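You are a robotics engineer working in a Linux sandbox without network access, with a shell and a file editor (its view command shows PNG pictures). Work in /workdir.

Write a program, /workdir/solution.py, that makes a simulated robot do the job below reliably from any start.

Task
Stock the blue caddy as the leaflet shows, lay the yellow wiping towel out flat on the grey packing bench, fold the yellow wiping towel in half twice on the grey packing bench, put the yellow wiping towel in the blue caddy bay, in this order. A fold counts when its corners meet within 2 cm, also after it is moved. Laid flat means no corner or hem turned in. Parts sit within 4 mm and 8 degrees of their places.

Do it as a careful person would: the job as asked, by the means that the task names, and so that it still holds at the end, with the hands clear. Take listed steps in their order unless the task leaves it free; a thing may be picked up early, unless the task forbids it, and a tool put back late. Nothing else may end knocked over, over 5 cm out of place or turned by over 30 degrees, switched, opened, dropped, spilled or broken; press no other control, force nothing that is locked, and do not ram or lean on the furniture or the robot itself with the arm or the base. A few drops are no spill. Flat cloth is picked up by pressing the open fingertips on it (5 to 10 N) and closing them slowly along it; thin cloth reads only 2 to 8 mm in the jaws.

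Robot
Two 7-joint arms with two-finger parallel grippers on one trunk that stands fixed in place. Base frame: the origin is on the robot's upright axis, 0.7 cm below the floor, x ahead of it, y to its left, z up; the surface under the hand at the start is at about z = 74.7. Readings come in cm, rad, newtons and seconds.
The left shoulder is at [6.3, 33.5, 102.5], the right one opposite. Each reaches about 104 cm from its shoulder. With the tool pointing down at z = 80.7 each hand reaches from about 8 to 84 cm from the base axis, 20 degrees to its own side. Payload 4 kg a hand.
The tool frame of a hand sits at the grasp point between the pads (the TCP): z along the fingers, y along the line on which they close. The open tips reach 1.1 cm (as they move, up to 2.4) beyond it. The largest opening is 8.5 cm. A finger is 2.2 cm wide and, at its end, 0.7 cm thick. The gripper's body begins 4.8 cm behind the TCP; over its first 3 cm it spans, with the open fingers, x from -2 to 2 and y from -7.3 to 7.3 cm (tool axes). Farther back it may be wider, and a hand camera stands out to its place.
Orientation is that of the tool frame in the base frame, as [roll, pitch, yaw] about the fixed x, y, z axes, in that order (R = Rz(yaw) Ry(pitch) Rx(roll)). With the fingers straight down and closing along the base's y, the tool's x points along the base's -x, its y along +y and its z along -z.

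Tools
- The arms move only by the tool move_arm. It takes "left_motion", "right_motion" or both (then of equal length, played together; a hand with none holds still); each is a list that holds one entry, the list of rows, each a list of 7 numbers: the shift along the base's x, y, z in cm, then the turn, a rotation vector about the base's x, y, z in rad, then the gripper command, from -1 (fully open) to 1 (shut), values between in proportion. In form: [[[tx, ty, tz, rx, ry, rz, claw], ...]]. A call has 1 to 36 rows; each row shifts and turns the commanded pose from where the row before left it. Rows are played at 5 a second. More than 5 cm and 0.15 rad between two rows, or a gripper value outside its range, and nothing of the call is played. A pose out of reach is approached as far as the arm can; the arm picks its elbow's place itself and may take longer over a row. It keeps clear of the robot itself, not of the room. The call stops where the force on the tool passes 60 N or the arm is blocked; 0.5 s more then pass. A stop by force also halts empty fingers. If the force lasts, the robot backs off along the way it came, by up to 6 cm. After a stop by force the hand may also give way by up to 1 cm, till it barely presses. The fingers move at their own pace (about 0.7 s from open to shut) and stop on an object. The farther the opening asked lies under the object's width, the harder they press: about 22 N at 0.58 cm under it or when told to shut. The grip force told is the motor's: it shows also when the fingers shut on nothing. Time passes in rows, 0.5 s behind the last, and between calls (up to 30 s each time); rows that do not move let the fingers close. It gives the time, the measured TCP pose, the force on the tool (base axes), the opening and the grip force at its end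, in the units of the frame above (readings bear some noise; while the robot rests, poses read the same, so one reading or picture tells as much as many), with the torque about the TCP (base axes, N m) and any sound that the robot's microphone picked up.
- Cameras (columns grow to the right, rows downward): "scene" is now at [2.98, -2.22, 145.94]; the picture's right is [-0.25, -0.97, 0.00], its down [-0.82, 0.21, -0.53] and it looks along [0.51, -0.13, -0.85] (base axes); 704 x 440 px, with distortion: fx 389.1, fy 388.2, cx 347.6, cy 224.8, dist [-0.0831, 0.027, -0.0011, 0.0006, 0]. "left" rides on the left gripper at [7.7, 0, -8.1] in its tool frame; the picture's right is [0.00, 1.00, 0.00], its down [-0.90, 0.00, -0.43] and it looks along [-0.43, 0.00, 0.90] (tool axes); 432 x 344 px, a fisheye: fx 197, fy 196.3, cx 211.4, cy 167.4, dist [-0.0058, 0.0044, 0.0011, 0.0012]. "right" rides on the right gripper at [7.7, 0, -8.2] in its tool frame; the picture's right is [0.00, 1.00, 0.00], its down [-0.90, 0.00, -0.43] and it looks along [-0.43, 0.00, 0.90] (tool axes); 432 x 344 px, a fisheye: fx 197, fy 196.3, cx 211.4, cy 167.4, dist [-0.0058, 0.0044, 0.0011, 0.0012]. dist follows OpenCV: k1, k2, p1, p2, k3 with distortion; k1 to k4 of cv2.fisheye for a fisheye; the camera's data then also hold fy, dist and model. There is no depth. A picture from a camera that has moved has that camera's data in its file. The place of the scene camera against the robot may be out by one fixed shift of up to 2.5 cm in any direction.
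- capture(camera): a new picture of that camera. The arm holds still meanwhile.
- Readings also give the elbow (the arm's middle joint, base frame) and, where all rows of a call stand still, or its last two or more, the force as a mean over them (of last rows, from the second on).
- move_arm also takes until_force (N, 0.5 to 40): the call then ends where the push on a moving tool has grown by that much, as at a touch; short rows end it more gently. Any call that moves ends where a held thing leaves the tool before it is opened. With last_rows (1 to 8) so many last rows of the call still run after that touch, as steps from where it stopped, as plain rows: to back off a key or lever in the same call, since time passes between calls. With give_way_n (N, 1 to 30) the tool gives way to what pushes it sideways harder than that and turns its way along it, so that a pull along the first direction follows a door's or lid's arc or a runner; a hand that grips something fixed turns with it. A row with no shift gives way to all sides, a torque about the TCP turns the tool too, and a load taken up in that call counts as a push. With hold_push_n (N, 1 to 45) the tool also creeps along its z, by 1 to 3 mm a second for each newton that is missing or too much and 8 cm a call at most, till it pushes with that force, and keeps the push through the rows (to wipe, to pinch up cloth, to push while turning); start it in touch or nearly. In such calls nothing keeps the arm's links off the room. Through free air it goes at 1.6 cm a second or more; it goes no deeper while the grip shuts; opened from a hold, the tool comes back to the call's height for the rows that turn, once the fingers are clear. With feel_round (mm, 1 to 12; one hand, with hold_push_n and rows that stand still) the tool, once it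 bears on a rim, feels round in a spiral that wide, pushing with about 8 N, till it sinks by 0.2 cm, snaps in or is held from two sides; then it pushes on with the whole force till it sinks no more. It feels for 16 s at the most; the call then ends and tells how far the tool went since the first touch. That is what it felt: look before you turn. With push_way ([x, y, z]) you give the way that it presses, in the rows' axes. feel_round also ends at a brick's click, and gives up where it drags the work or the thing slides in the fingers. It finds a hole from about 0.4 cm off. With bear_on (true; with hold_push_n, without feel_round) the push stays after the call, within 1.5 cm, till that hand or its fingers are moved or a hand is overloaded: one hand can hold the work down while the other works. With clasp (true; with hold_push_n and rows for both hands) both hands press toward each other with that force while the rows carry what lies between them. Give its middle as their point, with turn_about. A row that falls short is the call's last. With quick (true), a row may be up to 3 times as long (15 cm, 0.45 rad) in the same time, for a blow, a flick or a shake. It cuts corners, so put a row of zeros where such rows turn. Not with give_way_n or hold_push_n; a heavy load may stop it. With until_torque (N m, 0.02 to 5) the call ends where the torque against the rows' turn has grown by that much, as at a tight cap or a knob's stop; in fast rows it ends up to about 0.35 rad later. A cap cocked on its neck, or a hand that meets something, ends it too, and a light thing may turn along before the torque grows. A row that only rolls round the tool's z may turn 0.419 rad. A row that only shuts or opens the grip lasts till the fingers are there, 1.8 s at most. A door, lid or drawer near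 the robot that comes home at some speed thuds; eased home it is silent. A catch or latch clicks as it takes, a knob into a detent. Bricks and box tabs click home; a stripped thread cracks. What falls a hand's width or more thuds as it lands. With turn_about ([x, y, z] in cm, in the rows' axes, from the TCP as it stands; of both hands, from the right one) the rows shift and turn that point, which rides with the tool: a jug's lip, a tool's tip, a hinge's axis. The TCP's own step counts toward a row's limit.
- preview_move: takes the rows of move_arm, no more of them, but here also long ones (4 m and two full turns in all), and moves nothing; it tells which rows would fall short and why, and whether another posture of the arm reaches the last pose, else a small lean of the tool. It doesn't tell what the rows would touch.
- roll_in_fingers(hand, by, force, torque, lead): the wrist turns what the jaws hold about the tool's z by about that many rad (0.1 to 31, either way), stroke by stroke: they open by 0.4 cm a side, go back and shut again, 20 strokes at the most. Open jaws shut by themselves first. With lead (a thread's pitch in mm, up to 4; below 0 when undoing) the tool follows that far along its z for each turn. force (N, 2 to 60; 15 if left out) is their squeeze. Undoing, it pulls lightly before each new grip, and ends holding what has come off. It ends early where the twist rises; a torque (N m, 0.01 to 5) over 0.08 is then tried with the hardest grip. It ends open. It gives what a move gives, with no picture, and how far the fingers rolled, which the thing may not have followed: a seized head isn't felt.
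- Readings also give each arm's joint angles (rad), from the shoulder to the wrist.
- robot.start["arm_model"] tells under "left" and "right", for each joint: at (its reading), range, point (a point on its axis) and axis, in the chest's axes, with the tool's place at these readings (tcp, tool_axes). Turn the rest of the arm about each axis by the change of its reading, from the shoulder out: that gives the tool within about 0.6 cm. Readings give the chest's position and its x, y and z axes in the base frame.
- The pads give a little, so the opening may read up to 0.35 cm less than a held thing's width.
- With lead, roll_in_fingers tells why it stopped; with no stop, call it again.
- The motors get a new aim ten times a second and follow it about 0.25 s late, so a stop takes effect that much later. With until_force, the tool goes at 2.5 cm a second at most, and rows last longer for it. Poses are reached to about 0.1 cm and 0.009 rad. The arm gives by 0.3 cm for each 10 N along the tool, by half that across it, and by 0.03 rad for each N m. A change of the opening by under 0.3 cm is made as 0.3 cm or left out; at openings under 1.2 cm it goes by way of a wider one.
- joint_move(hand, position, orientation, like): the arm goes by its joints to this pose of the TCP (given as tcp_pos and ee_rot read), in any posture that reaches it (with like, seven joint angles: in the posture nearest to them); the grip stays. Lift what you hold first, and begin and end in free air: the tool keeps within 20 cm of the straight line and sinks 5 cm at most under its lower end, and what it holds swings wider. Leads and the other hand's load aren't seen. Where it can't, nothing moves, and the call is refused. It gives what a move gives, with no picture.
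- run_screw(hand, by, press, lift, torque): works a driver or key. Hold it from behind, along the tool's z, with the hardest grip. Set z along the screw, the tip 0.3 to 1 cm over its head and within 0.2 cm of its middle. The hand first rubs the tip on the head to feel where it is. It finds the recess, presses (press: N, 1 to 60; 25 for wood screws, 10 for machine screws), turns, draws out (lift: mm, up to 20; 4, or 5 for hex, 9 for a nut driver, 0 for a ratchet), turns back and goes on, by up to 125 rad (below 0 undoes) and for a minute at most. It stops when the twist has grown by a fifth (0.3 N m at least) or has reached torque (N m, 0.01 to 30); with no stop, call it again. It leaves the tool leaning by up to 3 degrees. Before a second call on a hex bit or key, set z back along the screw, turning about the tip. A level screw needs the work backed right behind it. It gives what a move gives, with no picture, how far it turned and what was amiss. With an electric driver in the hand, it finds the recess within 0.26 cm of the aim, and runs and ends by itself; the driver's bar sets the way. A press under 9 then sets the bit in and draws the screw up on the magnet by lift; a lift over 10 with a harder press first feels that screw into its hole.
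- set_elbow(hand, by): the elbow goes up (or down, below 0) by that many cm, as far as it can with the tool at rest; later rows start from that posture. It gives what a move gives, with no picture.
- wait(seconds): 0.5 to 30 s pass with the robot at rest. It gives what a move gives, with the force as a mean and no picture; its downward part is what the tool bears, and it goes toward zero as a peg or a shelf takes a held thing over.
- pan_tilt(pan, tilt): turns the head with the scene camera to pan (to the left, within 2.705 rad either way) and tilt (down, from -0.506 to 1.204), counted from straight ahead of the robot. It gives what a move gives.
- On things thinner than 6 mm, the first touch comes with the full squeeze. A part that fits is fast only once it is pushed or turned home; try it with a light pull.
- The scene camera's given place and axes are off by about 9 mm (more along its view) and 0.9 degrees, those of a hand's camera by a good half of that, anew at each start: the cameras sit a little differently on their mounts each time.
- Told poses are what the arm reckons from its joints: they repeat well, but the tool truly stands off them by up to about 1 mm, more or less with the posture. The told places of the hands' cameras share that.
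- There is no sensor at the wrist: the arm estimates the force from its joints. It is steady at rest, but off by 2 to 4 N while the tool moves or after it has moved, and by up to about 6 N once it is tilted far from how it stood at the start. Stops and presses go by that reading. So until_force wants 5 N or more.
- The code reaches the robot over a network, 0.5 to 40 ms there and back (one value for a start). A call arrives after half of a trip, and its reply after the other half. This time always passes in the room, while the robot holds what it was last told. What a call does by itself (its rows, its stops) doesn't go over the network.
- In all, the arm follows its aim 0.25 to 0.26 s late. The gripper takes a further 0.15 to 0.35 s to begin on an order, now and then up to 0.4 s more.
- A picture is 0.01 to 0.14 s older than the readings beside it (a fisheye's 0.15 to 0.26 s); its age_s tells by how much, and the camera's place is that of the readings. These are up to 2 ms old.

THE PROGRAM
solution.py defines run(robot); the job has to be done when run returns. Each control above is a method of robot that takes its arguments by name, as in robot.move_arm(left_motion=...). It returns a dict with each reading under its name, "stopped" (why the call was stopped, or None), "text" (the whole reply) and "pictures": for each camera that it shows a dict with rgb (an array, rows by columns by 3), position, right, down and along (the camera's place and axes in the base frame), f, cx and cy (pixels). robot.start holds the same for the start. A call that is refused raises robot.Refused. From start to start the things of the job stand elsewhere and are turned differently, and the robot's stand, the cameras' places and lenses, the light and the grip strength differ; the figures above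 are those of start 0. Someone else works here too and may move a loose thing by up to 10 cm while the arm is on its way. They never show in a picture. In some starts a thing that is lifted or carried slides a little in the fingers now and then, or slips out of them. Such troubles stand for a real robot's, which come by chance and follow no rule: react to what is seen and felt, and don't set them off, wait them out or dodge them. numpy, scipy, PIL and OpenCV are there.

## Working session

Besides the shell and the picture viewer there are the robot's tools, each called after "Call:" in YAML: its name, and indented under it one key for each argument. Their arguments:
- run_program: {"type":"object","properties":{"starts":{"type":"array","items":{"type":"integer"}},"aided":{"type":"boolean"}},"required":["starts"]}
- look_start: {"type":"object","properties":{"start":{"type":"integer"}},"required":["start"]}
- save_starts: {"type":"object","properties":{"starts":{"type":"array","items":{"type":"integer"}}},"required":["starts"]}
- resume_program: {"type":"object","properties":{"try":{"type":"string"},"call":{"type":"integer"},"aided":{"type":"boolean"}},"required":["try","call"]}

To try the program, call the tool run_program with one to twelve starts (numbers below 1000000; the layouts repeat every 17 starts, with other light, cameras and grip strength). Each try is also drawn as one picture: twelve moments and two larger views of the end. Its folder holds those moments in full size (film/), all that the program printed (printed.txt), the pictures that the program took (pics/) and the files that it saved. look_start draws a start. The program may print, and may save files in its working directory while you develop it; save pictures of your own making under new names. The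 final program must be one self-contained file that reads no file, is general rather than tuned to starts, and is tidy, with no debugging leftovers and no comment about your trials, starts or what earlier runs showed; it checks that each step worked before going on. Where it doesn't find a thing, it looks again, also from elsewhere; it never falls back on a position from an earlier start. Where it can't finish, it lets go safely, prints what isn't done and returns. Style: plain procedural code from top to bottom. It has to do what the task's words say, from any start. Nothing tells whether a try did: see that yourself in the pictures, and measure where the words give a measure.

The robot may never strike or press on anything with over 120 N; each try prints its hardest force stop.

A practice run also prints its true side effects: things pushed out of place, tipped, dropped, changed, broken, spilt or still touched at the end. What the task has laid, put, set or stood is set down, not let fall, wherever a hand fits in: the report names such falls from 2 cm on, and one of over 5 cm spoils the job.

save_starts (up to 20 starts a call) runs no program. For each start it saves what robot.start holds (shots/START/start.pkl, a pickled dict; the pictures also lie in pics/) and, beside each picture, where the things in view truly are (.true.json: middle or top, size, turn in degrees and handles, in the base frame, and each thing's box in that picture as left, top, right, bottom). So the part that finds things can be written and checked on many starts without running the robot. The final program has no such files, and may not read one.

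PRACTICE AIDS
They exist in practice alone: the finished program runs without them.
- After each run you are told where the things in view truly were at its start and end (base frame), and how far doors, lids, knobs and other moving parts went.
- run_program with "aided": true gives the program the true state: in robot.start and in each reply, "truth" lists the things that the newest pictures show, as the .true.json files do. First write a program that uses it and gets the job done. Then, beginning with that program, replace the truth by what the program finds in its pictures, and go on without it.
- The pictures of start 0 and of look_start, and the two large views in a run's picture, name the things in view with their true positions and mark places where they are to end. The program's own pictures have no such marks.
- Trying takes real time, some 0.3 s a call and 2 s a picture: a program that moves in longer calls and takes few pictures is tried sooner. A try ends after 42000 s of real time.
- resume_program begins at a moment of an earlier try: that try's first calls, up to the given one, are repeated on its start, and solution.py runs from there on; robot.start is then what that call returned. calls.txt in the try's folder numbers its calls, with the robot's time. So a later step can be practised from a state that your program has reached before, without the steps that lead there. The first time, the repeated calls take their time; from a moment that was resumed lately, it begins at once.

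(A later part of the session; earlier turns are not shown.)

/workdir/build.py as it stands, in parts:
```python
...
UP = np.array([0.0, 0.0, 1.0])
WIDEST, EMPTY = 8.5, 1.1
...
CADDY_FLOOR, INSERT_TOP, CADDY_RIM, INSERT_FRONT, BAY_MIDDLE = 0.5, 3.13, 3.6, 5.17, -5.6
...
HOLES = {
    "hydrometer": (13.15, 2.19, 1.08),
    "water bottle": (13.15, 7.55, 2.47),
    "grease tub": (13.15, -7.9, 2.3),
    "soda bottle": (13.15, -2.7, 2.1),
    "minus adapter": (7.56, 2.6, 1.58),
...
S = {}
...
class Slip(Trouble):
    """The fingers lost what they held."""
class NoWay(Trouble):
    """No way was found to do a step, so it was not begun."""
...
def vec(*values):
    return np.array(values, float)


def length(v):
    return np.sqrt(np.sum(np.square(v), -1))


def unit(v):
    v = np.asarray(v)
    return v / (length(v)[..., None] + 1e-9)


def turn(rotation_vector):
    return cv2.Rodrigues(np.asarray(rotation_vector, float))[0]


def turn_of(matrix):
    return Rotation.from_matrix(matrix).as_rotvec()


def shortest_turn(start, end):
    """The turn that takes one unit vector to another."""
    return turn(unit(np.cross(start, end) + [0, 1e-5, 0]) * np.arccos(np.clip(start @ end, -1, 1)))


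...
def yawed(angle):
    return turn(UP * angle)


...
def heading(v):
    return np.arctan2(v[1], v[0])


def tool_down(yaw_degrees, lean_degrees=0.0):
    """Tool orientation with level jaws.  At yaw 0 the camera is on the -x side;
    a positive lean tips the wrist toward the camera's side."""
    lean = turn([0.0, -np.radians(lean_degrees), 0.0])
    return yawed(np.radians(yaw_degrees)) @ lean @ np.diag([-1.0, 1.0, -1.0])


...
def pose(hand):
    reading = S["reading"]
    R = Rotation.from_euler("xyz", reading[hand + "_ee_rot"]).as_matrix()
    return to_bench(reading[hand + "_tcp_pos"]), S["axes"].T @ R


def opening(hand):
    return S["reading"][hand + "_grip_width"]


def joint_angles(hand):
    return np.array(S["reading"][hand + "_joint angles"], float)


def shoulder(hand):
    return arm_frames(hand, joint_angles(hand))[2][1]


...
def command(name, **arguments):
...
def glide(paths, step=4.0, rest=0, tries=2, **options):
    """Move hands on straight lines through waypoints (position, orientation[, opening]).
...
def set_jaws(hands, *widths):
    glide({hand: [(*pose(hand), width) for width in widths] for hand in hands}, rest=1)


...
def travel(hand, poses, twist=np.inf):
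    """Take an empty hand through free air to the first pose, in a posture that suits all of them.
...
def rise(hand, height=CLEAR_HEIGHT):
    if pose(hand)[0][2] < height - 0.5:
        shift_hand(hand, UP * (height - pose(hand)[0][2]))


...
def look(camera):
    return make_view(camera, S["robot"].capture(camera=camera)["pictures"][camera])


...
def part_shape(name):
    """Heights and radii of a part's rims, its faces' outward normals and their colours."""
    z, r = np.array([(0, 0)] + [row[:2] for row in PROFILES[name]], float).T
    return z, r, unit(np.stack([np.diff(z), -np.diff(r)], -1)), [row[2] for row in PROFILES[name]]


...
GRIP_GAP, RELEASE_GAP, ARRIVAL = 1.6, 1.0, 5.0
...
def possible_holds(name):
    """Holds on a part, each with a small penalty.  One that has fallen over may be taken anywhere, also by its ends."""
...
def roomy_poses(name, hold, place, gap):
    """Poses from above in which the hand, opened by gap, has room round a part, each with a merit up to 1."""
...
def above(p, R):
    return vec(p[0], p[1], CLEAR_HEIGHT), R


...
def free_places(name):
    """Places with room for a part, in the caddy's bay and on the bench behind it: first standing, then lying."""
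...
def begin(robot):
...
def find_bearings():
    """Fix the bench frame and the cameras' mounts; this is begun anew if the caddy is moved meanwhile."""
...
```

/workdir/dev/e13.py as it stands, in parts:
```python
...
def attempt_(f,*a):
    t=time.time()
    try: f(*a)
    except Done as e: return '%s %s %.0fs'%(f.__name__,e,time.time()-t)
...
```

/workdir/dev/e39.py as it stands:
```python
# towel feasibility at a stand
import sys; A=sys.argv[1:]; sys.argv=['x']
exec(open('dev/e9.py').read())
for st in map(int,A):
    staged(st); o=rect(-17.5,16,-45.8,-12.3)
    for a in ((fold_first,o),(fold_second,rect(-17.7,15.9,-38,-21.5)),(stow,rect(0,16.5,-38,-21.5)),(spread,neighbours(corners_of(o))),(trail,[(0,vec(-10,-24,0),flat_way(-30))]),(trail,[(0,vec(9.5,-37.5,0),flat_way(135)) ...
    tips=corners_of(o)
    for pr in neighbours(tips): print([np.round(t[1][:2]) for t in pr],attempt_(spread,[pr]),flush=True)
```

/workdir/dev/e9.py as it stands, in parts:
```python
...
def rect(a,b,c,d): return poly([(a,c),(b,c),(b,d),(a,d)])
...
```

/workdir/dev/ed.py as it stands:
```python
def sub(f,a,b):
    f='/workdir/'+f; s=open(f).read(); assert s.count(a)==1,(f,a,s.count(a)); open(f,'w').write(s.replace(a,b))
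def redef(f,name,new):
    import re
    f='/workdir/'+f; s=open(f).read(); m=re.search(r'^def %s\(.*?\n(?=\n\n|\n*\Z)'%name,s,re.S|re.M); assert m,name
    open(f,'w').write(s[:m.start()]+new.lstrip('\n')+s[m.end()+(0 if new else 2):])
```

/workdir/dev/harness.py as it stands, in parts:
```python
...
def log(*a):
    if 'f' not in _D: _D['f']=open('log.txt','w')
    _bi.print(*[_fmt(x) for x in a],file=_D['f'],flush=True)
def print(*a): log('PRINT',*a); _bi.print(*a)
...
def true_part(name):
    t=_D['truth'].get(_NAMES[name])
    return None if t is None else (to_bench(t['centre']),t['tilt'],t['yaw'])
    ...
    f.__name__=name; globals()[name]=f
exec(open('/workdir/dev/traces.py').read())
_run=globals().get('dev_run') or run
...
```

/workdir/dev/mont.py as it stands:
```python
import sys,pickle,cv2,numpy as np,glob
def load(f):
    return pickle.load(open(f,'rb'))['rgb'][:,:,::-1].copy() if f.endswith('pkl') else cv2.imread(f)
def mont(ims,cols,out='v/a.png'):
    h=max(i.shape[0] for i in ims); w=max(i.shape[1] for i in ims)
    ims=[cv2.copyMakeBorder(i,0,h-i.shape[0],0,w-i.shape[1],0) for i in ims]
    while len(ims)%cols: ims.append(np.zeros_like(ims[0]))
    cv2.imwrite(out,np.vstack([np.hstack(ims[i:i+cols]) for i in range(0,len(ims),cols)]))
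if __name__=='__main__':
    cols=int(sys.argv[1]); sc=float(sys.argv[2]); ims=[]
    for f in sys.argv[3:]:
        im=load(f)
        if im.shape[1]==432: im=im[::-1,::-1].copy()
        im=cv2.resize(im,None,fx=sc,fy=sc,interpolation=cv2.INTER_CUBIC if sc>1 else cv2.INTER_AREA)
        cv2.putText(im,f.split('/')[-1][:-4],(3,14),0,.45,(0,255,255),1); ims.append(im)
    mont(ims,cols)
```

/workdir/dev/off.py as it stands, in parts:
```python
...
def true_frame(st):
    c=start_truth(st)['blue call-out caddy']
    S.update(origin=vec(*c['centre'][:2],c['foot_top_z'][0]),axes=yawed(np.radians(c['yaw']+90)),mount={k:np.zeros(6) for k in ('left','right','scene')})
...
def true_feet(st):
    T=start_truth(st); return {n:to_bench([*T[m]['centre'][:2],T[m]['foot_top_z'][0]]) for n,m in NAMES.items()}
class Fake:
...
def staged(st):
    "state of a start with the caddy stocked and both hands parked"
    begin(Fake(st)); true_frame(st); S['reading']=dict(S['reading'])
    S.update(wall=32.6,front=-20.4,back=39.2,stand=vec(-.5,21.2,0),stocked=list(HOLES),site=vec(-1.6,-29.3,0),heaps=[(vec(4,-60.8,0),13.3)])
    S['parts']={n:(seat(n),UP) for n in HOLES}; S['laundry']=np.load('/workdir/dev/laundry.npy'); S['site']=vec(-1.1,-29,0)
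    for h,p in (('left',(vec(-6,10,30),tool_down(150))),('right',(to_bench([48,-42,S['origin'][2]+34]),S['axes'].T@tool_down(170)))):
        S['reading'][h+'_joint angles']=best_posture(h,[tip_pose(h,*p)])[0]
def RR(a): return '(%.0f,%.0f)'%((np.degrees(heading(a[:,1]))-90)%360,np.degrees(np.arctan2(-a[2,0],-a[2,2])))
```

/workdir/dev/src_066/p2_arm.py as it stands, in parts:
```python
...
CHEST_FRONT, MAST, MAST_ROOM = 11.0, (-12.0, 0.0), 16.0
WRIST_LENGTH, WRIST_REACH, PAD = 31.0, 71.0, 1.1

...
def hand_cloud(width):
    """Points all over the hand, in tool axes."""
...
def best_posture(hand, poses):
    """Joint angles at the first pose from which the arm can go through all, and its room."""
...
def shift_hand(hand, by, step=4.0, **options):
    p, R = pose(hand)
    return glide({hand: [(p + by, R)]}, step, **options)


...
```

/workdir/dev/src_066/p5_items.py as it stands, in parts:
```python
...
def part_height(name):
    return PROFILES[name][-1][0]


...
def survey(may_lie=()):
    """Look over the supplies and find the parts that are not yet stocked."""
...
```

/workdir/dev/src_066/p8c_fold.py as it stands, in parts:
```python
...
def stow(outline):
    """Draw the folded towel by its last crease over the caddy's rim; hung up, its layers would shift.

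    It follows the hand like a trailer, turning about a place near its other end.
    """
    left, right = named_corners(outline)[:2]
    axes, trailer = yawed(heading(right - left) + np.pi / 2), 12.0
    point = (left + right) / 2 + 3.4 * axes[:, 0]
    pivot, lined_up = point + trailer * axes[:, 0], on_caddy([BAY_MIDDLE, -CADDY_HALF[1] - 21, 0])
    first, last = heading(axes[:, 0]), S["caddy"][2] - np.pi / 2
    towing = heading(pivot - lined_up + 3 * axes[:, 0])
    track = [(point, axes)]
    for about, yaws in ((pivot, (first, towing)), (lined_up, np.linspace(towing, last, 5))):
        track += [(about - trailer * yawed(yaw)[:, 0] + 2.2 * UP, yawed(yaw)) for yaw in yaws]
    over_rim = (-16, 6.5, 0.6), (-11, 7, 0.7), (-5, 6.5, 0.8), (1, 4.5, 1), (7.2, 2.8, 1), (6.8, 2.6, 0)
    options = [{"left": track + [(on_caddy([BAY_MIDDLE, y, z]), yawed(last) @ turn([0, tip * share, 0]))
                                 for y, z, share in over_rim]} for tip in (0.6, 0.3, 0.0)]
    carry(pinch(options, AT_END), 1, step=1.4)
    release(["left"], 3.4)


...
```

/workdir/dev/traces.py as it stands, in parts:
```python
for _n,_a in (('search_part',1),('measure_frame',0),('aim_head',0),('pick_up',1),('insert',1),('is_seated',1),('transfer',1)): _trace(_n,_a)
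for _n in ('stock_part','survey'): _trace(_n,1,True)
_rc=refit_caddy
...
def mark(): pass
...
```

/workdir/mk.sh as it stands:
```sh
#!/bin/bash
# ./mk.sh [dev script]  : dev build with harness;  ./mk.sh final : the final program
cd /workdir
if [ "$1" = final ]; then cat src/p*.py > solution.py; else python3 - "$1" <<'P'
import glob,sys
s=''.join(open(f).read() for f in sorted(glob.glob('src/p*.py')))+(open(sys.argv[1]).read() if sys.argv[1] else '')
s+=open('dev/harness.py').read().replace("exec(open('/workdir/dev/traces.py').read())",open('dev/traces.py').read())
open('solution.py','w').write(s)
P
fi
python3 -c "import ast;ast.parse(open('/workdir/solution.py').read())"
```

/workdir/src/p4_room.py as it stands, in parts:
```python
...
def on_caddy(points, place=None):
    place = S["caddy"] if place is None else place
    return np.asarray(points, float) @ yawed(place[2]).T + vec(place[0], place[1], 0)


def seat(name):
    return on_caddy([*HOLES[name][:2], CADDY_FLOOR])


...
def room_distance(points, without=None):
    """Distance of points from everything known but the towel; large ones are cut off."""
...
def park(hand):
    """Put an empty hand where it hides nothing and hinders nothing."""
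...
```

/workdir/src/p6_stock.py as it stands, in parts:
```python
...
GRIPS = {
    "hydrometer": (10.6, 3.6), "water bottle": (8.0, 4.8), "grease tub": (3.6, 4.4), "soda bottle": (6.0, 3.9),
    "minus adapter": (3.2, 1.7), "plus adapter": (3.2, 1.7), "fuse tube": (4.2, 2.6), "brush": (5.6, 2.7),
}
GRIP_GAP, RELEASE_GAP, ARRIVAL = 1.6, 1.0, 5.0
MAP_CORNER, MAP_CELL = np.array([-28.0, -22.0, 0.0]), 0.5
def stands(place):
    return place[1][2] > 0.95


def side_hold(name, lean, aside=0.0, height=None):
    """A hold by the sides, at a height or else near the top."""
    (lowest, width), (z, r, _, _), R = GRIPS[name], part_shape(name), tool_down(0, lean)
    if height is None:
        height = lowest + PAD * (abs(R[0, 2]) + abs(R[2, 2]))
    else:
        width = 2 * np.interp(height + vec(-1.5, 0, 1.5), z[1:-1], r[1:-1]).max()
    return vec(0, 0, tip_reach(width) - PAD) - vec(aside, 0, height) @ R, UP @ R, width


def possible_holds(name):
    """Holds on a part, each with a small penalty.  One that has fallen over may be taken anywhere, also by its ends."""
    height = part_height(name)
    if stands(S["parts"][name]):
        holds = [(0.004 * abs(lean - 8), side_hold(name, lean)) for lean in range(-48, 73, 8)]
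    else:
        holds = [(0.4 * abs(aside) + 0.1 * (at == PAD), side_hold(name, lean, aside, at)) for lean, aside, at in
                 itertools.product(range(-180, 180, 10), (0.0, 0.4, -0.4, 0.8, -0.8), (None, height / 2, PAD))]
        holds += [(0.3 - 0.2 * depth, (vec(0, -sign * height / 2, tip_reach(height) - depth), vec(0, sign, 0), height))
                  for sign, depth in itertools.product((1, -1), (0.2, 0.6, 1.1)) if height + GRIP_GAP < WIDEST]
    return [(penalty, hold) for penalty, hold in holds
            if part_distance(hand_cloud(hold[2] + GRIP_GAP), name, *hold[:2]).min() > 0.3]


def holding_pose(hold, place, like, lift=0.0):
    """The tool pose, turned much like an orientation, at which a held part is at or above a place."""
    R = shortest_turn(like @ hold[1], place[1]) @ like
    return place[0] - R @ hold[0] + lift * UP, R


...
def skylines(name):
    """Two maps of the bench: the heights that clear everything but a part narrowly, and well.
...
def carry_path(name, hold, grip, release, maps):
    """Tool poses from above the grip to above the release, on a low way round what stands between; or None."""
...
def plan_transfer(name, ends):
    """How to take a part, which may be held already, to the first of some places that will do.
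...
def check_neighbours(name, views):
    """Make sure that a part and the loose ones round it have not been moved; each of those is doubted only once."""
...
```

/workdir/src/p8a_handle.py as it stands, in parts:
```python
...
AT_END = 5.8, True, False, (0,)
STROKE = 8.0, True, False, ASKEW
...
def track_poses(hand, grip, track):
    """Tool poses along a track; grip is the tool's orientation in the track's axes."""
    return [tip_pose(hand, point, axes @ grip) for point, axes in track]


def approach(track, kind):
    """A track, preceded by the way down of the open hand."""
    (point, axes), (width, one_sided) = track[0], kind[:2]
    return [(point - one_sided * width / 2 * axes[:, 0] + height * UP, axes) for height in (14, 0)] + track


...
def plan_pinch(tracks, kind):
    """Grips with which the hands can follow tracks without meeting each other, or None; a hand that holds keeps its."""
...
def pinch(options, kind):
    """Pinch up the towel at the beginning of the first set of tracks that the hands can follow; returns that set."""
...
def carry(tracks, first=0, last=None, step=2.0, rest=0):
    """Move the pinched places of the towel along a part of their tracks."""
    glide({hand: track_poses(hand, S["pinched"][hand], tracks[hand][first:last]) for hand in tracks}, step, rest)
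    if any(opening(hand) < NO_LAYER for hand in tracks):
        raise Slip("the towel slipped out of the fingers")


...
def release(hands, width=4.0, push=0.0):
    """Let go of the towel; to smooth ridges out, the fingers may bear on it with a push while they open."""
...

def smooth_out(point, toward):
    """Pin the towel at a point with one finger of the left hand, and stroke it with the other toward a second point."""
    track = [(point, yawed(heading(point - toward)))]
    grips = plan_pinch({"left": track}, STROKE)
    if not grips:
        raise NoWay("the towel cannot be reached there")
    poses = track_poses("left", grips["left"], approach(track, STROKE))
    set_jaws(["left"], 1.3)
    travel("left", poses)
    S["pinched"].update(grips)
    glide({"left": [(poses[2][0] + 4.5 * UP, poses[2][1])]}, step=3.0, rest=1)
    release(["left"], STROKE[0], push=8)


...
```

```bash
cd /workdir; sed -n 135,320p src/p6_stock.py; grep -n "def park" -A22 src/*.py | cut -d- -f3-
```

```text
    return ([(spot, UP) for spot in spots]
            + [(spot + radius * UP - (part_height(name) / 2 + 3) * axis, axis) for spot in spots[:2]])


# ------------------------------------------------------- stocking the caddy

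def settle(p, R):
    """Go to a pose that is near, exactly."""
    for _ in range(3):
        glide({"left": [(p, R)]}, step=1.5, rest=1)
        if length(pose("left")[0] - p) < 0.06:
            break


def slid_pose(name, views, tilts):
    """The foot and axis with which the held part matches the views best, if it slid along the pads."""
    (p, R), (foot, axis, _) = pose("left"), S["hold"]
    foot, axis, grip_height = p + R @ foot, R @ axis, (PAD * UP - foot) @ axis
    slides = grid(np.arange(-0.8, 0.85, 0.1), np.arange(-2.0, 1.05, 0.1), tilts).reshape(-1, 3)
    across = np.cross(R[:, 1], axis)
    axes = np.cos(slides[:, 2:]) * axis + np.sin(slides[:, 2:]) * across
    feet = foot + slides[:, :1] * across + (slides[:, 1:2] + grip_height) * axis - grip_height * axes
    edge, colour, _ = pose_scores(name, feet, axes, views)
    best = np.argmax(edge * (colour + 1) / (1 + 0.15 * length(slides * [4, 1, 8])))
    return feet[best], axes[best]


def check_hold(name, tilts=(0.0,)):
    """Look whether the held part has slid in the fingers and the caddy has moved; returns whether either has.

    Tilts can only be told against a plain ground, as the rim of a hole looks like a part's foot.
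    """
    views, caddy_was, (p, R) = [look("left"), look("scene")], S["caddy"], pose("left")
    S["parts"][name] = foot, axis = slid_pose(name, views, tilts)
    slid = length((foot - p - R @ S["hold"][0]) * [1, 1, 0.5]) > 0.25
    if slid:
        S["hold"] = (foot - p) @ R, axis @ R, S["hold"][2]
    refit_caddy(views[:1]) or refit_caddy(views)
    del S["parts"][name]
    return slid or length(S["caddy"] - caddy_was) > 0.5


def check_neighbours(name, views):
    """Make sure that a part and the loose ones round it have not been moved; each of those is doubted only once."""
    for other, (foot, _) in S["parts"].items():
        if other == name or other not in S["stocked"] + S["doubted"] and length(foot - S["parts"][name][0]) < 16:
            if is_gone(other, views):
                S["doubted"].append(other)
                raise Trouble(f"the {other} is not where it was")


def descend(name, goal):
    if glide({"left": [goal]}, step=0.5, rest=1, until_force=10):
        raise Trouble(f"the hand met something on its way to the {name}")


def pick_up(name, hold, poses):
    """Grip a part after two fresh looks at it, and note how it lies in the fingers."""
    width, R = hold[2], poses[1][1]
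    travel("left", poses)
    views = [look("left")]
    check_neighbours(name, views)
    clear = part_height(name) - GRIPS[name][0] + 1.0 if stands(S["parts"][name]) else 5.0
    hover = holding_pose(hold, S["parts"][name], R, clear)
    if room_distance(hover[0] + hand_cloud(WIDEST) @ R.T, name).min() < 0.8:
        set_jaws(["left"], width + GRIP_GAP)
    descend(name, hover)
    views.append(look("left"))
    foot, axis, score, _ = refind(name, views)
    if score < FOUND / 2 or is_gone(name, views[1:]) or length(foot - S["parts"][name][0]) > 1.0:
        raise Trouble(f"the {name} is not where it was")
    S["parts"][name] = place = foot, (UP if axis[2] > 0.999 else axis)
    glide({"left": [(*holding_pose(hold, place, R, clear), width + GRIP_GAP)]}, rest=2)
    descend(name, holding_pose(hold, place, R))
    settle(*holding_pose(hold, place, R))
    set_jaws(["left"], width + 0.5, 0.0)
    if abs(opening("left") - width) > 0.6:
        raise Trouble(f"the fingers did not get the {name}")
    (p, R), along_jaws = pose("left"), [False, True, False]
    S["hold"] = (np.where(along_jaws, hold[0], (place[0] - p) @ R), unit(np.where(along_jaws, hold[1], place[1] @ R)),
                 width)
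    del S["parts"][name]
    shift_hand("left", 2 * UP, step=0.7)


def insert(name, R):
    """Lower the held part into its hole, feeling for the hole if the part lands on its rim."""
    hover, tries = INSERT_TOP - CADDY_FLOOR + 0.7, 0
    offsets = [radius * yawed(heading(R[:, 1]) + np.pi / 2 + 2 * np.pi * k / count)[:, 0]
               for radius, count in ((0.0, 1), (0.18, 6), (0.36, 8)) for k in range(count)]
    for count in range(len(offsets)):
        place = seat(name) + offsets[tries], UP
        settle(*holding_pose(S["hold"], place, R, hover))
        p, R = holding_pose(S["hold"], place, R)
        glide({"left": [(p - 0.8 * UP, R)]}, step=0.25, until_force=6)
        if pose("left")[0][2] < p[2] + 0.9:
            return
        shift_hand("left", UP * max(p[2] + hover - pose("left")[0][2], 0.7))
        tries = 0 if count % 3 == 0 and check_hold(name) else tries + 1
    raise Trouble(f"the {name} does not go into its hole")


def let_go():
    """Open the left hand just enough, take it up and open it fully."""
    S["hold"] = None
    with contextlib.suppress(Trouble):
        set_jaws(["left"], min(opening("left") + RELEASE_GAP, WIDEST))
    with contextlib.suppress(Trouble):
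        shift_hand("left", 3 * UP, step=1.0)
    with contextlib.suppress(Trouble):
        rise("left")
    set_jaws(["left"], WIDEST)


def transfer(name, ends):
    """Take a part to the first of some places that the hand can bring it to."""
    hold, end, poses = plan_transfer(name, ends)
    (p, R), into_hole = poses[-2], over_insert(end[0])
    if S["hold"] is None:
        pick_up(name, hold, poses)
    glide({"left": poses[2:-2]}, step=2.0, rest=1)
    lift = pose("left")[0][2] - p[2]
    if into_hole and lift > ARRIVAL + 1:
        check_hold(name)
        end = seat(name), UP
    if lift > ARRIVAL + 1:
        glide({"left": [holding_pose(S["hold"], end, R, height) for height in (lift, ARRIVAL)]}, step=2.0, rest=1)
    if into_hole:
        check_hold(name)
        insert(name, R)
        end = seat(name), UP
    else:
        if stands(end):
            check_hold(name, np.arange(-0.36, 0.37, 0.04))
        glide({"left": [holding_pose(S["hold"], end, R, height) for height in (ARRIVAL, 2.0)]}, step=2.0)
        glide({"left": [holding_pose(S["hold"], end, R, -1.0)]}, step=0.25, until_force=6)
    S["parts"][name] = end
    let_go()


def is_seated(name):
    """Whether a fresh look shows a part at the bottom of its hole."""
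    if length(S["parts"][name][0] - seat(name)) > 1.0:
        return False
    views = [look("left"), look("scene")]
    refit_caddy(views)
    foot, axis, score, _ = fit_part(name, seat(name), UP, views, shift=vec(0.1, 0.1, 0.5), tilt=0.02)
    return score > GONE and abs(foot[2] - CADDY_FLOOR) < 0.6 and axis[2] > 0.99


def free_left_hand(name):
    """After trouble: set whatever is still held down in a free place, or else where it is, and take the hand up."""
    with contextlib.suppress(Trouble):
        if S["hold"] is not None and opening("left") > EMPTY:
            transfer(name, free_places(name))
    with contextlib.suppress(Trouble):
        if S["hold"] is not None and opening("left") > EMPTY:
            shift_hand("left", -UP * pose("left")[0][2], step=0.4, until_force=6)
    let_go()


def stock_part(name):
    """Bring a part into its hole.  One that lies, or cannot be gripped as needed, is first stood in a free place."""
    dead_ends = 0
    for _ in range(10):
        try:
            if name not in S["parts"]:
                raise NoWay(f"the {name} is not to be seen")
            if not is_seated(name):
                transfer(name, [(seat(name), UP)] * int(stands(S["parts"][name])) + free_places(name))
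                if not is_seated(name):
                    if name in S["fallen"] and stands(S["parts"][name]):
                        survey()
                    continue
            S["stocked"].append(name)
            return
        except Trouble as trouble:
            print(f"{name}: {trouble}; looking again")
            if isinstance(trouble, Slip):
                S["fallen"].add(name)
            free_left_hand(name)
            dead_ends += isinstance(trouble, NoWay)
            if dead_ends == 3:
                raise
            survey([name])
    raise Trouble(f"the {name} could not be brought into its hole")
src/p4_room.py:148:def park(hand):
    """Put an empty hand where it hides nothing and hinders nothing."""
    rise(hand)
    if hand == "left":
        travel(hand, [tip_pose(hand, vec(-6, 10, 27.6), tool_down(150))], twist=1.0)
    else:
        travel(hand, [(to_bench([48, -42, S["origin"][2] + 34]), S["axes"].T @ tool_down(170))], twist=0.7)


def tour(stops):
    """Left-hand pictures from those of the (x, y, z, yaw, lean) that have room and are within reach."""
    views = []
    for x, y, z, yaw, lean in stops:
        R = tool_down(yaw, lean)
        stop = tip_pose("left", vec(x, y, z - PAD * abs(R[2, 0])) + tip_reach(0.0) * R[:, 2], R)
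        q, ease = best_posture("left", [stop])
        if ease > 0 and min(hand_room([stop]), ball_room(arm_balls("left", q), other_arm("left"))) > 1.0:
            travel("left", [stop])
            views.append(look("left"))
    return views


def find_caddy():
```

```bash
cd /workdir; grep -v "^   #" runs/063_start149/log.txt | cut -c1-170 | head -24; grep -n "^def survey" -A32 src/p5_items.py | cut -d- -f2-; cat > dev/d23.py <<'E'

def dev_run(robot):
    begin(robot); find_bearings(); survey(); mark()
    for name in ('soda bottle','water bottle'):
        log('RES',name,S['parts'][name][0],true_part(name))
        foot, height = S["parts"][name][0], part_height(name) - 0.5
        way = unit(foot + height * UP - shoulder("right"))
        R = tool_down(np.degrees(heading(way)) + 180, -np.degrees(np.arccos(-way[2])))
        grip = foot + height * UP - 1.3 * way
        travel('left',[(vec(-22,15,30),tool_down(150))])
        travel('right',[(grip-12*way+6*UP,R),(grip-12*way,R)])
        glide({'right':[(grip-12*way,R,4.5),(grip-4*way,R)]},step=2.0,rest=1)
        for k in range(3):
            d=(grip-pose('right')[0])@S['axes'].T/8; r=turn_of(R@pose('right')[1].T)@S['axes'].T/8
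            command('move_arm',right_motion=[[[*d.tolist(),*r.tolist(),1-9/8.5]]*8+[[0]*6+[1-9/8.5]]*2])
            log('RES short',(grip-pose('right')[0])@R,turn_of(R.T@pose('right')[1]),joint_angles('right'))
        look('right'); look('scene')
        command('move_arm',right_motion=[[[0]*6+[1]]*3]); log('RES w',opening('right'),(grip-pose('right')[0])@R); S['jaws']['right']=0.0
        if opening('right')<1.5: return
        p,R=pose('right'); spot=free_places(name)[0][0]; end=p+spot-foot
        glide({'right':[(p+1.5*UP-way,R),(p+6*UP-4*way,R),(end+6*UP,R),(end+2*UP,R)]},step=1.5,rest=1)
        look('scene'); log('RES held',true_part(name))
        glide({'right':[(end-UP,R)]},step=.25,until_force=6)
        set_jaws(['right'],5.0); rise('right'); S['parts'][name]=spot,UP
        look('scene'); log('RES put',spot,true_part(name))
E
./mk.sh dev/d23.py
```

```text
#1 pic 1 scene
#2 joint t8 r [ -1.13 -44.25 34.01] R(-157,0,-0) F [0 0 0] w 8.52 q3 0.02 ey -55.79 
#3 move_ t11 l [-3.78 -0.02 28.13] R(32,16,-9) F [ 3 -1 -1] w 8.52 q3 -0.28 ey 0.88 
#4 move_ t16 l [-1.84 -0.03 26.29] R(-180,-20,-1) F [ 3 -1 -2] w 8.52 q3 0.14 ey -3.12 
#5 pic 2 left
#6 move_ t18 l [ 2.73 -0.02 15.04] R(-180,-18,-1) F [ 1 -2 0] w 8.52 q3 0.13 ey -1.83 
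#7 pic 3 left
#8 move_ t20 l [ 7.73 0.06 12.01] R(-180,-27,0) F [ 2 -1 -2] w 8.52 q3 0.11 ey -1.14 
#9 pic 4 left
#10 joint t24 l [ 7.26 -2.01 11.94] R(-229,-22,-14) F [ 2 -2 -1] w 8.52 q3 1.11 ey -7.92 
#11 pic 5 left
#12 move_ t26 l [ 8.94 -1.04 11.71] R(-270,-20,-30) F [ 3 -1 -2] w 8.52 q3 0.95 ey -3.05 
#13 pic 6 left
#14 joint t29 l [ 6.93 -3.03 11.74] R(-270,20,-27) F [ 0 0 -2] w 8.52 q3 1.23 ey -19.48 
#15 pic 7 left
#16 move_ t32 l [ 8. -0.99 12.03] R(47,18,-19) F [ 3 -4 -1] w 8.52 q3 0.86 ey -9.23 
#17 pic 8 left
= measure_frame -> True [1.4s]
#18 move_ t34 l [ 7.95 -0.9 21.06] R(47,18,-19) F [ 2 0 -2] w 8.52 q3 0.86 ey -6.17 
#19 joint t38 l [-6.59 9.87 30.16] R(-209,-11,-9) F [-1 -2 0] w 8.52 q3 1.09 ey -5.65 
#20 pic 9 scene
#21 pan_t t40 
#22 wait t41 
#23 pic 10 scene
279:def survey(may_lie=()):
    """Look over the supplies and find the parts that are not yet stocked."""
    rise("left")
    S["parts"] = {name: S["parts"][name] for name in S["stocked"]}
    views = tour([(16, 4, 24, 100, 10), (-6, 4, 24, 90, 10), (-12, 8, 23, 135, 0)])
    refit_caddy(views)
    if S["stand"] is None:
        measure_bench(views)
    side, near, far = min(S["wall"] - 13, S["stand"][1]), S["front"] + 5, S["back"] - 14
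    views += tour([(near, side - 1, 21, 100, -5), (near, side, 21, 180, 0), ((2 * near + far) / 3, side, 21, 180, 0),
                   ((near + 2 * far) / 3, side, 21, 180, -10), (far, side, 21, 180, -25),
                   (far, side - 4, 21, 150, -25), (8, side - 1, 21, 100, -5)])
    place_parts(views, [name for name in HOLES if name not in S["parts"]], -18, may_lie)
    measure_bench(views)
    missing = [name for name in HOLES if name not in S["parts"]]
    if missing:
        views += tour([(far, 0, 21, 180, -25), (far, -25, 21, 180, -30), (-5, -22, 21, 180, 0), (-8, -2, 21, 180, 0)])
        place_parts(views, missing, -45, missing)
```

Call:
run_program:
  starts: [30]
  aided: true

```text
start 30: the program ran to its end; ended at 141 s after 69 calls; force stops 0; side effects: none; picture: runs/067_start30/film.png
truly, at the start (base frame, cm): soda wash bottle middle [96.1, -5.8, 80.2], turned -30.0 degrees; top-up water bottle middle [108.2, -8.5, 81.2], turned 10.0 degrees; terminal grease tub middle [87.0, 13.5, 77.6], turned -123.0 degrees; bulb hydrometer middle [82.8, 7.2, 82.1], turned -123.0 degrees; spare fuse tube middle [80.3, 17.9, 78.3], turned -123.0 degrees; plus post adapter middle [65.5, 21.2, 76.8], turned 120.0 degrees; minus post adapter middle [72.0, 28.2, 76.8], turned 151.0 degrees; terminal brush middle [69.5, 16.0, 79.2], turned -123.0 degrees; yellow wiping towel middle [56.3, -27.7, 76.3], its own corners [[52.8, -29.9, 74.7], [48.5, -21.1, 74.7], [58.1, -18.6, 76.7], [57.3, -42.6, 74.7]], 30% lying open; grey packing bench top [66.0, -47.4, 74.4], turned -123.0 degrees; blue caddy bay top [65.6, -2.7, 74.9], turned -123.0 degrees; supplies stand middle [81.6, 12.5, 75.4], turned -123.0 degrees; blue work t-shirt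 middle [38.9, -55.1, 78.5], its own corners (two of the hem, then the upper outer ends) [[50.0, -46.2, 74.6], [40.4, -56.2, 74.5], [37.3, -43.8, 74.7], [49.3, -53.6, 74.5]], the middle of its top edge [30.5, -66.3, 75.3], 13% lying open; blue call-out caddy middle [70.2, -5.7, 76.2], turned -123.0 degrees
truly, at the end (base frame, cm): soda wash bottle middle [65.8, -5.1, 80.7], turned -30.0 degrees; top-up water bottle middle [88.6, -24.9, 81.2], turned 10.0 degrees; terminal grease tub middle [87.0, 13.5, 77.6], turned -123.0 degrees; bulb hydrometer middle [82.8, 7.2, 82.1], turned -123.0 degrees; spare fuse tube middle [80.3, 17.9, 78.3], turned -123.0 degrees; plus post adapter middle [65.5, 21.2, 76.8], turned 120.0 degrees; minus post adapter middle [72.0, 28.2, 76.8], turned 151.0 degrees; terminal brush middle [69.5, 16.0, 79.2], turned -123.0 degrees; yellow wiping towel middle [56.3, -27.7, 76.3], its own corners [[52.8, -29.9, 74.7], [48.5, -21.1, 74.7], [58.1, -18.6, 76.7], [57.3, -42.6, 74.7]], 30% lying open; grey packing bench top [66.0, -47.4, 74.4], turned -123.0 degrees; blue caddy bay top [65.6, -2.7, 74.9], turned -123.0 degrees; blue call-out caddy middle [70.2, -5.7, 76.2], turned -123.0 degrees; call-out leaflet middle [116.3, -25.3, 87.7], turned -123.0 degrees; supplies stand middle [81.6, 12.5, 75.4], turned -123.0 degrees
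```

```bash
cd /workdir; sed -n '/>> mark/,$p' runs/067_start30/log.txt | cut -c1-260
```

```text
>> mark at call 39
= mark -> None [0.0s]
RES soda bottle [21.73 14.08 0.18] ([21.65 14.16 5.8 ] 0 -30.00)
#40 joint t79 l [-21.95 14.98 30.02] R(-210,-0,0) F [0 0 0] w 8.52 q3 -0.00 ey 5.54 
#41 joint t87 r [13.36 3.99 19.46] R(-130,-80,0) F [-1 -3 -2] w 8.52 q3 -0.02 ey -32.42 
#42 move_ t90 r [18.43 10.03 12.02] R(-129,-80,-0) F [-1 -4 -2] w 4.52 q3 0.00 ey -28.38 
#43 move_ t92 r [20.89 13.13 11.31] R(-130,-80,0) F [-1 -3 -3] w 4.52 q3 0.01 ey -27.22 
RES short [-0. 0.04 -0.01] [-0. 0. -0.] [ 0.29 1.3 0.01 1.07 0. -0.63 -0.01]
#44 move_ t95 r [20.88 13.12 11.31] R(-130,-80,0) F [-1 -3 -3] w 4.52 q3 0.01 ey -27.22 
RES short [ 0. 0.04 -0. ] [-0. 0. -0.] [ 0.29 1.3 0.01 1.07 0. -0.63 -0.01]
#45 move_ t97 r [20.92 13.12 11.31] R(-129,-80,0) F [-1 -3 -2] w 4.52 q3 0.00 ey -27.46 
RES short [-0. 0.01 -0.03] [ 0. -0. -0.] [ 0.29 1.3 0. 1.07 0.02 -0.62 -0.02]
#46 pic 19 right
#47 pic 20 scene
#48 move_ t99 r [20.9 13.13 11.32] R(-129,-80,0) F [ 0 -3 -2] w 2.40 q3 0.00 ey -27.46 
RES w 2.40 [-0.01 0.03 -0.02]
#49 move_ t106 r [-4.7 -2.98 13.67] R(-129,-80,0) F [ 0 -3 -4] w 2.40 q3 -0.04 ey -26.73 
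#50 pic 21 scene
RES held ([-3.99 -2. 8.1 ] 1 -30.00)
#51 move_ t110 r [-4.73 -2.91 11.82] R(-129,-80,0) F [ 0 -3 -3] w 2.40 q3 -0.04 ey -25.61 {until_force:6}
#52 move_ t111 r [-4.78 -2.95 11.83] R(-129,-80,-0) F [-1 -3 -3] w 5.00 q3 -0.04 ey -25.61 
#53 move_ t112 r [-4.83 -2.97 21.03] R(-129,-80,-0) F [-1 -3 -3] w 4.96 q3 -0.05 ey -31.61 
#54 pic 22 scene
RES put [-3.96 -2.01 0.5 ] ([-4.05 -1.92 6.3 ] 0 -30.00)
RES water bottle [33.4 18.45 0.27] ([33.24 18.56 6.8 ] 0 10.00)
#55 move_ t113 l [-22.01 15.1 30.02] R(-210,-0,0) F [-1 -1 1] w 8.52 q3 0.00 ey 5.54 
#56 move_ t116 r [24.49 8.72 21.09] R(-133,-81,-0) F [-1 -2 -3] w 4.96 q3 0.00 ey -31.15 
#57 move_ t119 r [29.77 14.66 13.87] R(-133,-82,0) F [-1 -2 -3] w 4.48 q3 0.02 ey -28.04 
#58 move_ t121 r [32.19 17.22 13.5 ] R(-133,-82,-0) F [-1 -2 -3] w 4.48 q3 -0.03 ey -28.16 
!! NOTE 58 right hand out of reach, approached as far as the arm can: row 8 (row 8: joint 4 at its end (1 is at the shoulder); short by 0.4 cm and 0.0 rad)
RES short [-0.07 0.04 0.45] [-0. 0. 0.] [ 0.23 1.68 -0.03 0.07 0.13 -0.04 -0.1 ]
#59 move_ t124 r [32.17 17.22 13.37] R(-133,-82,-0) F [-1 -3 -4] w 4.48 q3 -0.03 ey -28.14 
RES short [0.07 0.07 0.44] [-0. -0. 0.] [ 0.23 1.69 -0.03 0.06 0.14 -0.04 -0.11]
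#60 move_ t127 r [32.21 17.23 13.46] R(-133,-82,-0) F [-1 -3 -3] w 4.48 q3 0.00 ey -28.09 
RES short [-0.03 0.04 0.42] [-0. -0. 0.] [ 0.23 1.7 0. 0.04 0.13 -0.02 -0.13]
#61 pic 23 right
#62 pic 24 scene
#63 move_ t129 r [32.21 17.23 13.47] R(-133,-82,-0) F [-1 -3 -3] w 2.40 q3 0.00 ey -28.09 
RES w 2.40 [-0.04 0.04 0.42]
#64 move_ t136 r [24.85 -7.27 15.15] R(-133,-82,-0) F [-1 -3 -5] w 2.40 q3 0.02 ey -37.57 
#65 pic 25 scene
RES held ([25.94 -6. 8.5 ] 1 10.00)
#66 move_ t138 r [24.87 -7.18 13.49] R(-133,-82,-0) F [ 0 -3 -2] w 2.40 q3 0.02 ey -37.13 {until_force:6}
#67 move_ t140 r [24.79 -7.21 13.47] R(-133,-82,-0) F [ 0 -3 -3] w 5.00 q3 0.02 ey -37.18 
#68 move_ t141 r [24.78 -7.23 20.97] R(-133,-82,-0) F [-1 -3 -4] w 5.00 q3 0.00 ey -39.24 
#69 pic 26 scene
RES put [26.02 -6.1 0. ] ([25.89 -5.91 6.8 ] 0 10.00)
```

```bash
cd /workdir; grep -n "^def is_gone" -A16 src/p5_items.py | cut -d- -f2-; python3 - <<'E'
exec(open('/workdir/dev/ed.py').read())
sub('src/p4_room.py','''def tour(stops):''','''def make_way():
    """Take the left hand off the bench, so that the right one can work at the caddy."""
    rise("left")
    travel("left", [(vec(S["front"] - 8, S["wall"] - 15, 30), tool_down(150))])


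def tour(stops):''')
sub('src/p2_arm.py','WRIST_LENGTH, WRIST_REACH, PAD = 31.0, 71.0, 1.1','WRIST_LENGTH, WRIST_REACH, FARTHEST, PAD = 31.0, 71.0, 97.0, 1.1')
open('src/p6_stock.py','a').write('''def fetch(name):
    """Stand a part in the bay with the right hand, which takes it by its top with the arm stretched out."""
    place, top = S["parts"][name], part_height(name) - 0.5
    way = unit(place[0] + top * UP - shoulder("right"))
    lean = -np.degrees(np.arccos(-way[2]))
    hold, R = side_hold(name, lean, height=top), tool_down(np.degrees(heading(way)) + 180, lean)
    spots = on_caddy([(-2, 6, CADDY_FLOOR), (-7, -5, CADDY_FLOOR), (-12, 6, CADDY_FLOOR)])
    end = spots[np.argmax(room_distance(spots + 7 * UP, name).clip(max=4))], UP
    p, width = holding_pose(hold, place, R)[0], hold[2] + GRIP_GAP
    way_in = [(p - 9 * way + 9 * UP, R), (p - 9 * way, R), (p - 4 * way, R), (p, R)]
    way_out = carry_path(name, hold, (p, R), holding_pose(hold, end, R, -2.0), skylines(name))
    if not way_out or min(room_distance(at + hand_cloud(width) @ R.T, name).min() for at, _ in way_in) < 0.5:
        raise NoWay(f"the {name} has no room round it")
    make_way()
    travel("right", way_in[:2])
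    check_neighbours(name, [look("right")])
    glide({"right": [(*step, width) for step in way_in[1:3]]}, step=2.0, rest=1)
    check_neighbours(name, [look("right")])
    with contextlib.suppress(Trouble):
        glide({"right": [(p, R)]}, step=0.5, rest=2, tries=0)
    if length(pose("right")[0] - p) > PAD - 0.1:
        raise NoWay(f"the {name} is out of reach")
    set_jaws(["right"], 0.0, 0.0)
    short = pose("right")[0] - p
    for step, poses in ((0.7, way_out[:1]), (2.0, way_out[1:] + [holding_pose(hold, end, R, 2.0)])):
        glide({"right": [(at + short, R) for at, _ in poses]}, step, rest=1)
        if opening("right") < EMPTY:
            raise Slip("the fingers are empty")
    S["parts"][name] = end


def free_right_hand():
    """Set down what the right hand holds, where it is, and take the hand away."""
    if S["jaws"]["right"] == 0 and opening("right") > EMPTY:
        shift_hand("right", -UP * pose("right")[0][2], step=0.25, until_force=6)
    with contextlib.suppress(Trouble):
        set_jaws(["right"], min(opening("right") + GRIP_GAP, WIDEST))
    rise("right")
    set_jaws(["right"], WIDEST)
    park("right")


def fetch_far_parts():
    """Bring parts that are too far for the left hand nearer, before stocked ones are in the right arm's way."""
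    for _ in range(5):
        far = [name for name, place in S["parts"].items()
               if stands(place) and length(place[0] - shoulder("left")) > FARTHEST]
        if not far:
            return
        name = min(far, key=lambda name: length(S["parts"][name][0] - shoulder("right")))
        try:
            fetch(name)
            free_right_hand()
        except Trouble as trouble:
            print(f"{name}: {trouble}; looking again")
            free_right_hand()
            survey([name])


''')
sub('src/p9_run.py','''        survey()
        for name''','''        survey()
        fetch_far_parts()
        for name''')
redef('src/p8a_handle.py','smooth_out','''def hand_for(tracks, kind):
    """The left hand if it can follow one of some tracks; otherwise it makes way for the right one."""
    if any(plan_pinch({"left": track}, kind) for track in tracks):
        return "left"
    make_way()
    return "right"


def smooth_out(point, toward):
    """Pin the towel at a point with one finger, and stroke it with the other toward a second point."""
    track = [(point, yawed(heading(point - toward)))]
    hand = hand_for([track], STROKE)
    grips = plan_pinch({hand: track}, STROKE)
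    if not grips:
        raise NoWay("the towel cannot be reached there")
    poses = track_poses(hand, grips[hand], approach(track, STROKE))
    set_jaws([hand], 1.3)
    travel(hand, poses)
    S["pinched"].update(grips)
    glide({hand: [(poses[2][0] + 4.5 * UP, poses[2][1])]}, step=3.0, rest=1)
    release([hand], STROKE[0], push=8)
    if hand == "right":
        park(hand)
''')
sub('src/p8c_fold.py','''    options = [{"left": track + [(on_caddy([BAY_MIDDLE, y, z]), yawed(last) @ turn([0, tip * share, 0]))
                                 for y, z, share in over_rim]} for tip in (0.6, 0.3, 0.0)]
    carry(pinch(options, AT_END), 1, step=1.4)
    release(["left"], 3.4)''','''    tracks = [track + [(on_caddy([BAY_MIDDLE, y, z]), yawed(last) @ turn([0, tip * share, 0]))
                       for y, z, share in over_rim] for tip in (0.6, 0.3, 0.0)]
    hand = hand_for(tracks, AT_END)
    carry(pinch([{hand: track} for track in tracks], AT_END), 1, step=1.4)
    release([hand], 3.4)''')
sub('dev/traces.py',"for _n in ('stock_part','survey'):","for _n in ('stock_part','survey','fetch'):")
E
grep -n -B4 "^def fetch(" src/p6_stock.py; tail -c 100 src/p6_stock.py | cat -A | tail -4; grep -n "^def on_caddy" -A3 src/*.py
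cat > dev/e40.py <<'E'
import sys; sys.argv=['x']
exec(open('dev/e9.py').read())
def make_way(): S['reading']['left_joint angles']=best_posture('left',[(vec(S["front"] - 8, S["wall"] - 15, 30), tool_down(150))])[0]
staged(30); print(attempt_(stow,rect(0,16.5,-38,-21.5)))
for sh in (.13,.32,.5):
    for p,t in ((vec(16.5*sh,-25.1,0),vec(16.5,-23.5,0)),(vec(-1,8-16.5*sh,0),vec(.6,-8.5,0))):
        tr=[(p,yawed(heading(p-t)))]; h=hand_for([tr],STROKE); print(sh,h,bool(plan_pinch({h:tr},STROKE)),end='; ')
staged(30); S['stocked']=[]; S['heaps']=[]; S['parts']={n:(f,UP) for n,f in true_feet(30).items()}
S['parts']['soda bottle']=vec(-2,6,.5),UP; S['parts']['water bottle']=vec(-7,-5,.5),UP
for n in list(HOLES)[:4]:
    hold,end,poses=plan_transfer(n,[(seat(n),UP)]); print(n,RR(poses[1][1]),RR(poses[-2][1]),max((p+R@hold[0])[2] for p,R in poses[2:-2])); S['parts'][n]=end
m=0
for st in list(range(17))+[35,42,26,95,46,49]:
    begin(Fake(st)); true_frame(st); m=max(m,max(length(f-shoulder('left')) for f in true_feet(st).values()))
print('farthest part elsewhere',m)
E
python3 dev/e40.py 2>&1 | tail | cut -c1-250
```

```text
220:def is_gone(name, views):
    """Whether the views show the place of a part well, but not the part."""
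    foot, axis = S["parts"][name]
    return pose_scores(name, foot[None], axis[None], views, fine=True)[2][0] >= 6 and refind(name, views)[2] < GONE


def lettering(name, middle, normal, views):
    """Whether an end of a part shows lettering (above 0) or is plain (below 0); 0 if it is not to be seen."""
    disc = np.vstack([share * circle(12) for share in (0.15, 0.35, 0.55)]) @ np.linalg.svd([normal])[2][1:]
    points, contrasts = middle + PROFILES[name][0][1] * disc, []
    for view in views:
        pixels, sight = project(view, points), unit(camera_pose(view)[0] - middle)
        if sight @ normal > 0.35 and np.all(in_sight(view, pixels) & unhidden(view, points, name)):
            contrasts.append(np.log(sample(view["rgb"], pixels).sum(1)).std())
    return np.log(np.median(contrasts) / LETTERED[name]) if contrasts else 0.0


319-            survey([name])
320-    raise Trouble(f"the {name} could not be brought into its hole")
321-
322-
323:def fetch(name):
            free_right_hand()$
            survey([name])$
$
$
src/p4_room.py:11:def on_caddy(points, place=None):
src/p4_room.py-12-    place = S["caddy"] if place is None else place
src/p4_room.py-13-    return np.asarray(points, float) @ yawed(place[2]).T + vec(place[0], place[1], 0)
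src/p4_room.py-14-
stow opt 0/3 r[  3. -30.](270,-0) 0s
0.13 left True; 0.13 left True; 0.32 left True; 0.32 left True; 0.5 right True; 0.5 left True; hydrometer (15,40) (15,40) 5.500000000000002
Traceback (most recent call last):
  File "/workdir/dev/e40.py", line 11, in <module>
    hold,end,poses=plan_transfer(n,[(seat(n),UP)]); print(n,RR(poses[1][1]),RR(poses[-2][1]),max((p+R@hold[0])[2] for p,R in poses[2:-2])); S['parts'][n]=end
                   ~~~~~~~~~~~~~^^^^^^^^^^^^^^^^^^
  File "/workdir/build.py", line 1355, in plan_transfer
    raise NoWay(f"the {name} cannot be reached or has no room round it")
NoWay: the water bottle cannot be reached or has no room round it
```

```bash
cd /workdir; cat > dev/e41.py <<'E'
exec(open('dev/off.py').read())
def reset():
    staged(30); S['stocked']=[]; S['heaps']=[]; S['parts']={n:(f,UP) for n,f in true_feet(30).items()}
    S['parts']['soda bottle']=vec(-2,6,.5),UP; S['parts']['water bottle']=vec(-7,-5,.5),UP
reset(); n='water bottle'; S['parts']['hydrometer']=seat('hydrometer'),UP
for pen,hold in possible_holds(n):
    print(RR(shortest_turn(hold[1],UP))[-4:],' '.join('%s%.1f/%.0f'%(RR(R).split(',')[0]+')',m,max(-9,best_posture('left',[above(p,R),(p,R)])[1])) for m,(p,R) in roomy_poses(n,hold,(seat(n),UP),RELEASE_GAP) if R[0,2]>.2))
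reset()
for n in ['water bottle','hydrometer']+list(HOLES)[2:]:
    try: hold,end,poses=plan_transfer(n,[(seat(n),UP)]); print(n,RR(poses[1][1]),RR(poses[-2][1]),'%.1f'%max((p+R@hold[0])[2] for p,R in poses[2:-2]))
    except NoWay: print(n,'NONE')
    S['parts'][n]=seat(n),UP
E
python3 dev/e41.py 2>&1 | cut -c1-200
```

```text
-48) (135)0.3/-9
-40) (135)0.8/-9
-32) (120)1.0/-9 (135)0.8/-9
-24) (120)1.0/-9 (135)0.9/-9
-16) 
,-8) 
0,0) 
0,8) 
,16) 
,24) (300)1.0/-9 (315)0.9/-9
,32) (300)1.0/-9 (315)0.8/-9
,40) (315)0.8/-9
,48) (315)0.3/-9
,56) 
,64) 
,72) 
water bottle (165,-40) (165,-40) 5.5
hydrometer (30,56) (45,56) 5.5
grease tub (195,-40) (195,-40) 5.5
soda bottle NONE
minus adapter (75,32) (30,32) 5.5
plus adapter (30,32) (30,32) 5.5
fuse tube (210,-32) (210,-32) 5.5
brush (30,32) (30,32) 5.5
```

```bash
cd /workdir; python3 - <<'E'
exec(open('/workdir/dev/ed.py').read())
sub('src/p6_stock.py','''GRIP_GAP, RELEASE_GAP, ARRIVAL =''','''CAP_GRIPS = {"water bottle": (11.7, 2.4), "soda bottle": (9.7, 2.4)}
GRIP_GAP, RELEASE_GAP, ARRIVAL =''')
sub('src/p6_stock.py','''def side_hold(name, lean, aside=0.0, height=None):
    """A hold by the sides, at a height or else near the top."""
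    (lowest, width), (z, r, _, _), R = GRIPS[name], part_shape(name), tool_down(0, lean)
''','''def side_hold(name, lean, aside=0.0, height=None, by_cap=False):
    """A hold by the sides, at a height or else near the top."""
    lowest, width = CAP_GRIPS[name] if by_cap else GRIPS[name]
    (z, r, _, _), R = part_shape(name), tool_down(0, lean)
''')
sub('src/p6_stock.py','''        holds = [(0.004 * abs(lean - 8), side_hold(name, lean)) for lean in range(-48, 73, 8)]
''','''        holds = [(0.004 * abs(lean - 8) + 2 * by_cap, side_hold(name, lean, by_cap=by_cap))
                 for lean, by_cap in itertools.product(range(-48, 73, 8), {False, name in CAP_GRIPS})]
''')
sub('src/p6_stock.py','''    place, top = S["parts"][name], part_height(name) - 0.5
    way = unit(place[0] + top * UP - shoulder("right"))
''','''    place = S["parts"][name]
    way = unit(place[0] + part_height(name) * UP - shoulder("right"))
''')
sub('src/p6_stock.py','side_hold(name, lean, height=top)','side_hold(name, lean, by_cap=name in CAP_GRIPS)')
E
python3 dev/e40.py 2>&1 | tail -5 | cut -c1-250
```

```text
0.13 left True; 0.13 left True; 0.32 left True; 0.32 left True; 0.5 right True; 0.5 left True; hydrometer (15,40) (15,40) 5.500000000000002
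water bottle (330,64) (330,64) 5.5
grease tub (195,-40) (195,-40) 5.5
soda bottle (45,72) (45,72) 5.5
farthest part elsewhere 93.22899132130956
```

```bash
cd /workdir; ./mk.sh ""; cp -r src dev/src_068
```

```text
(no output)
```

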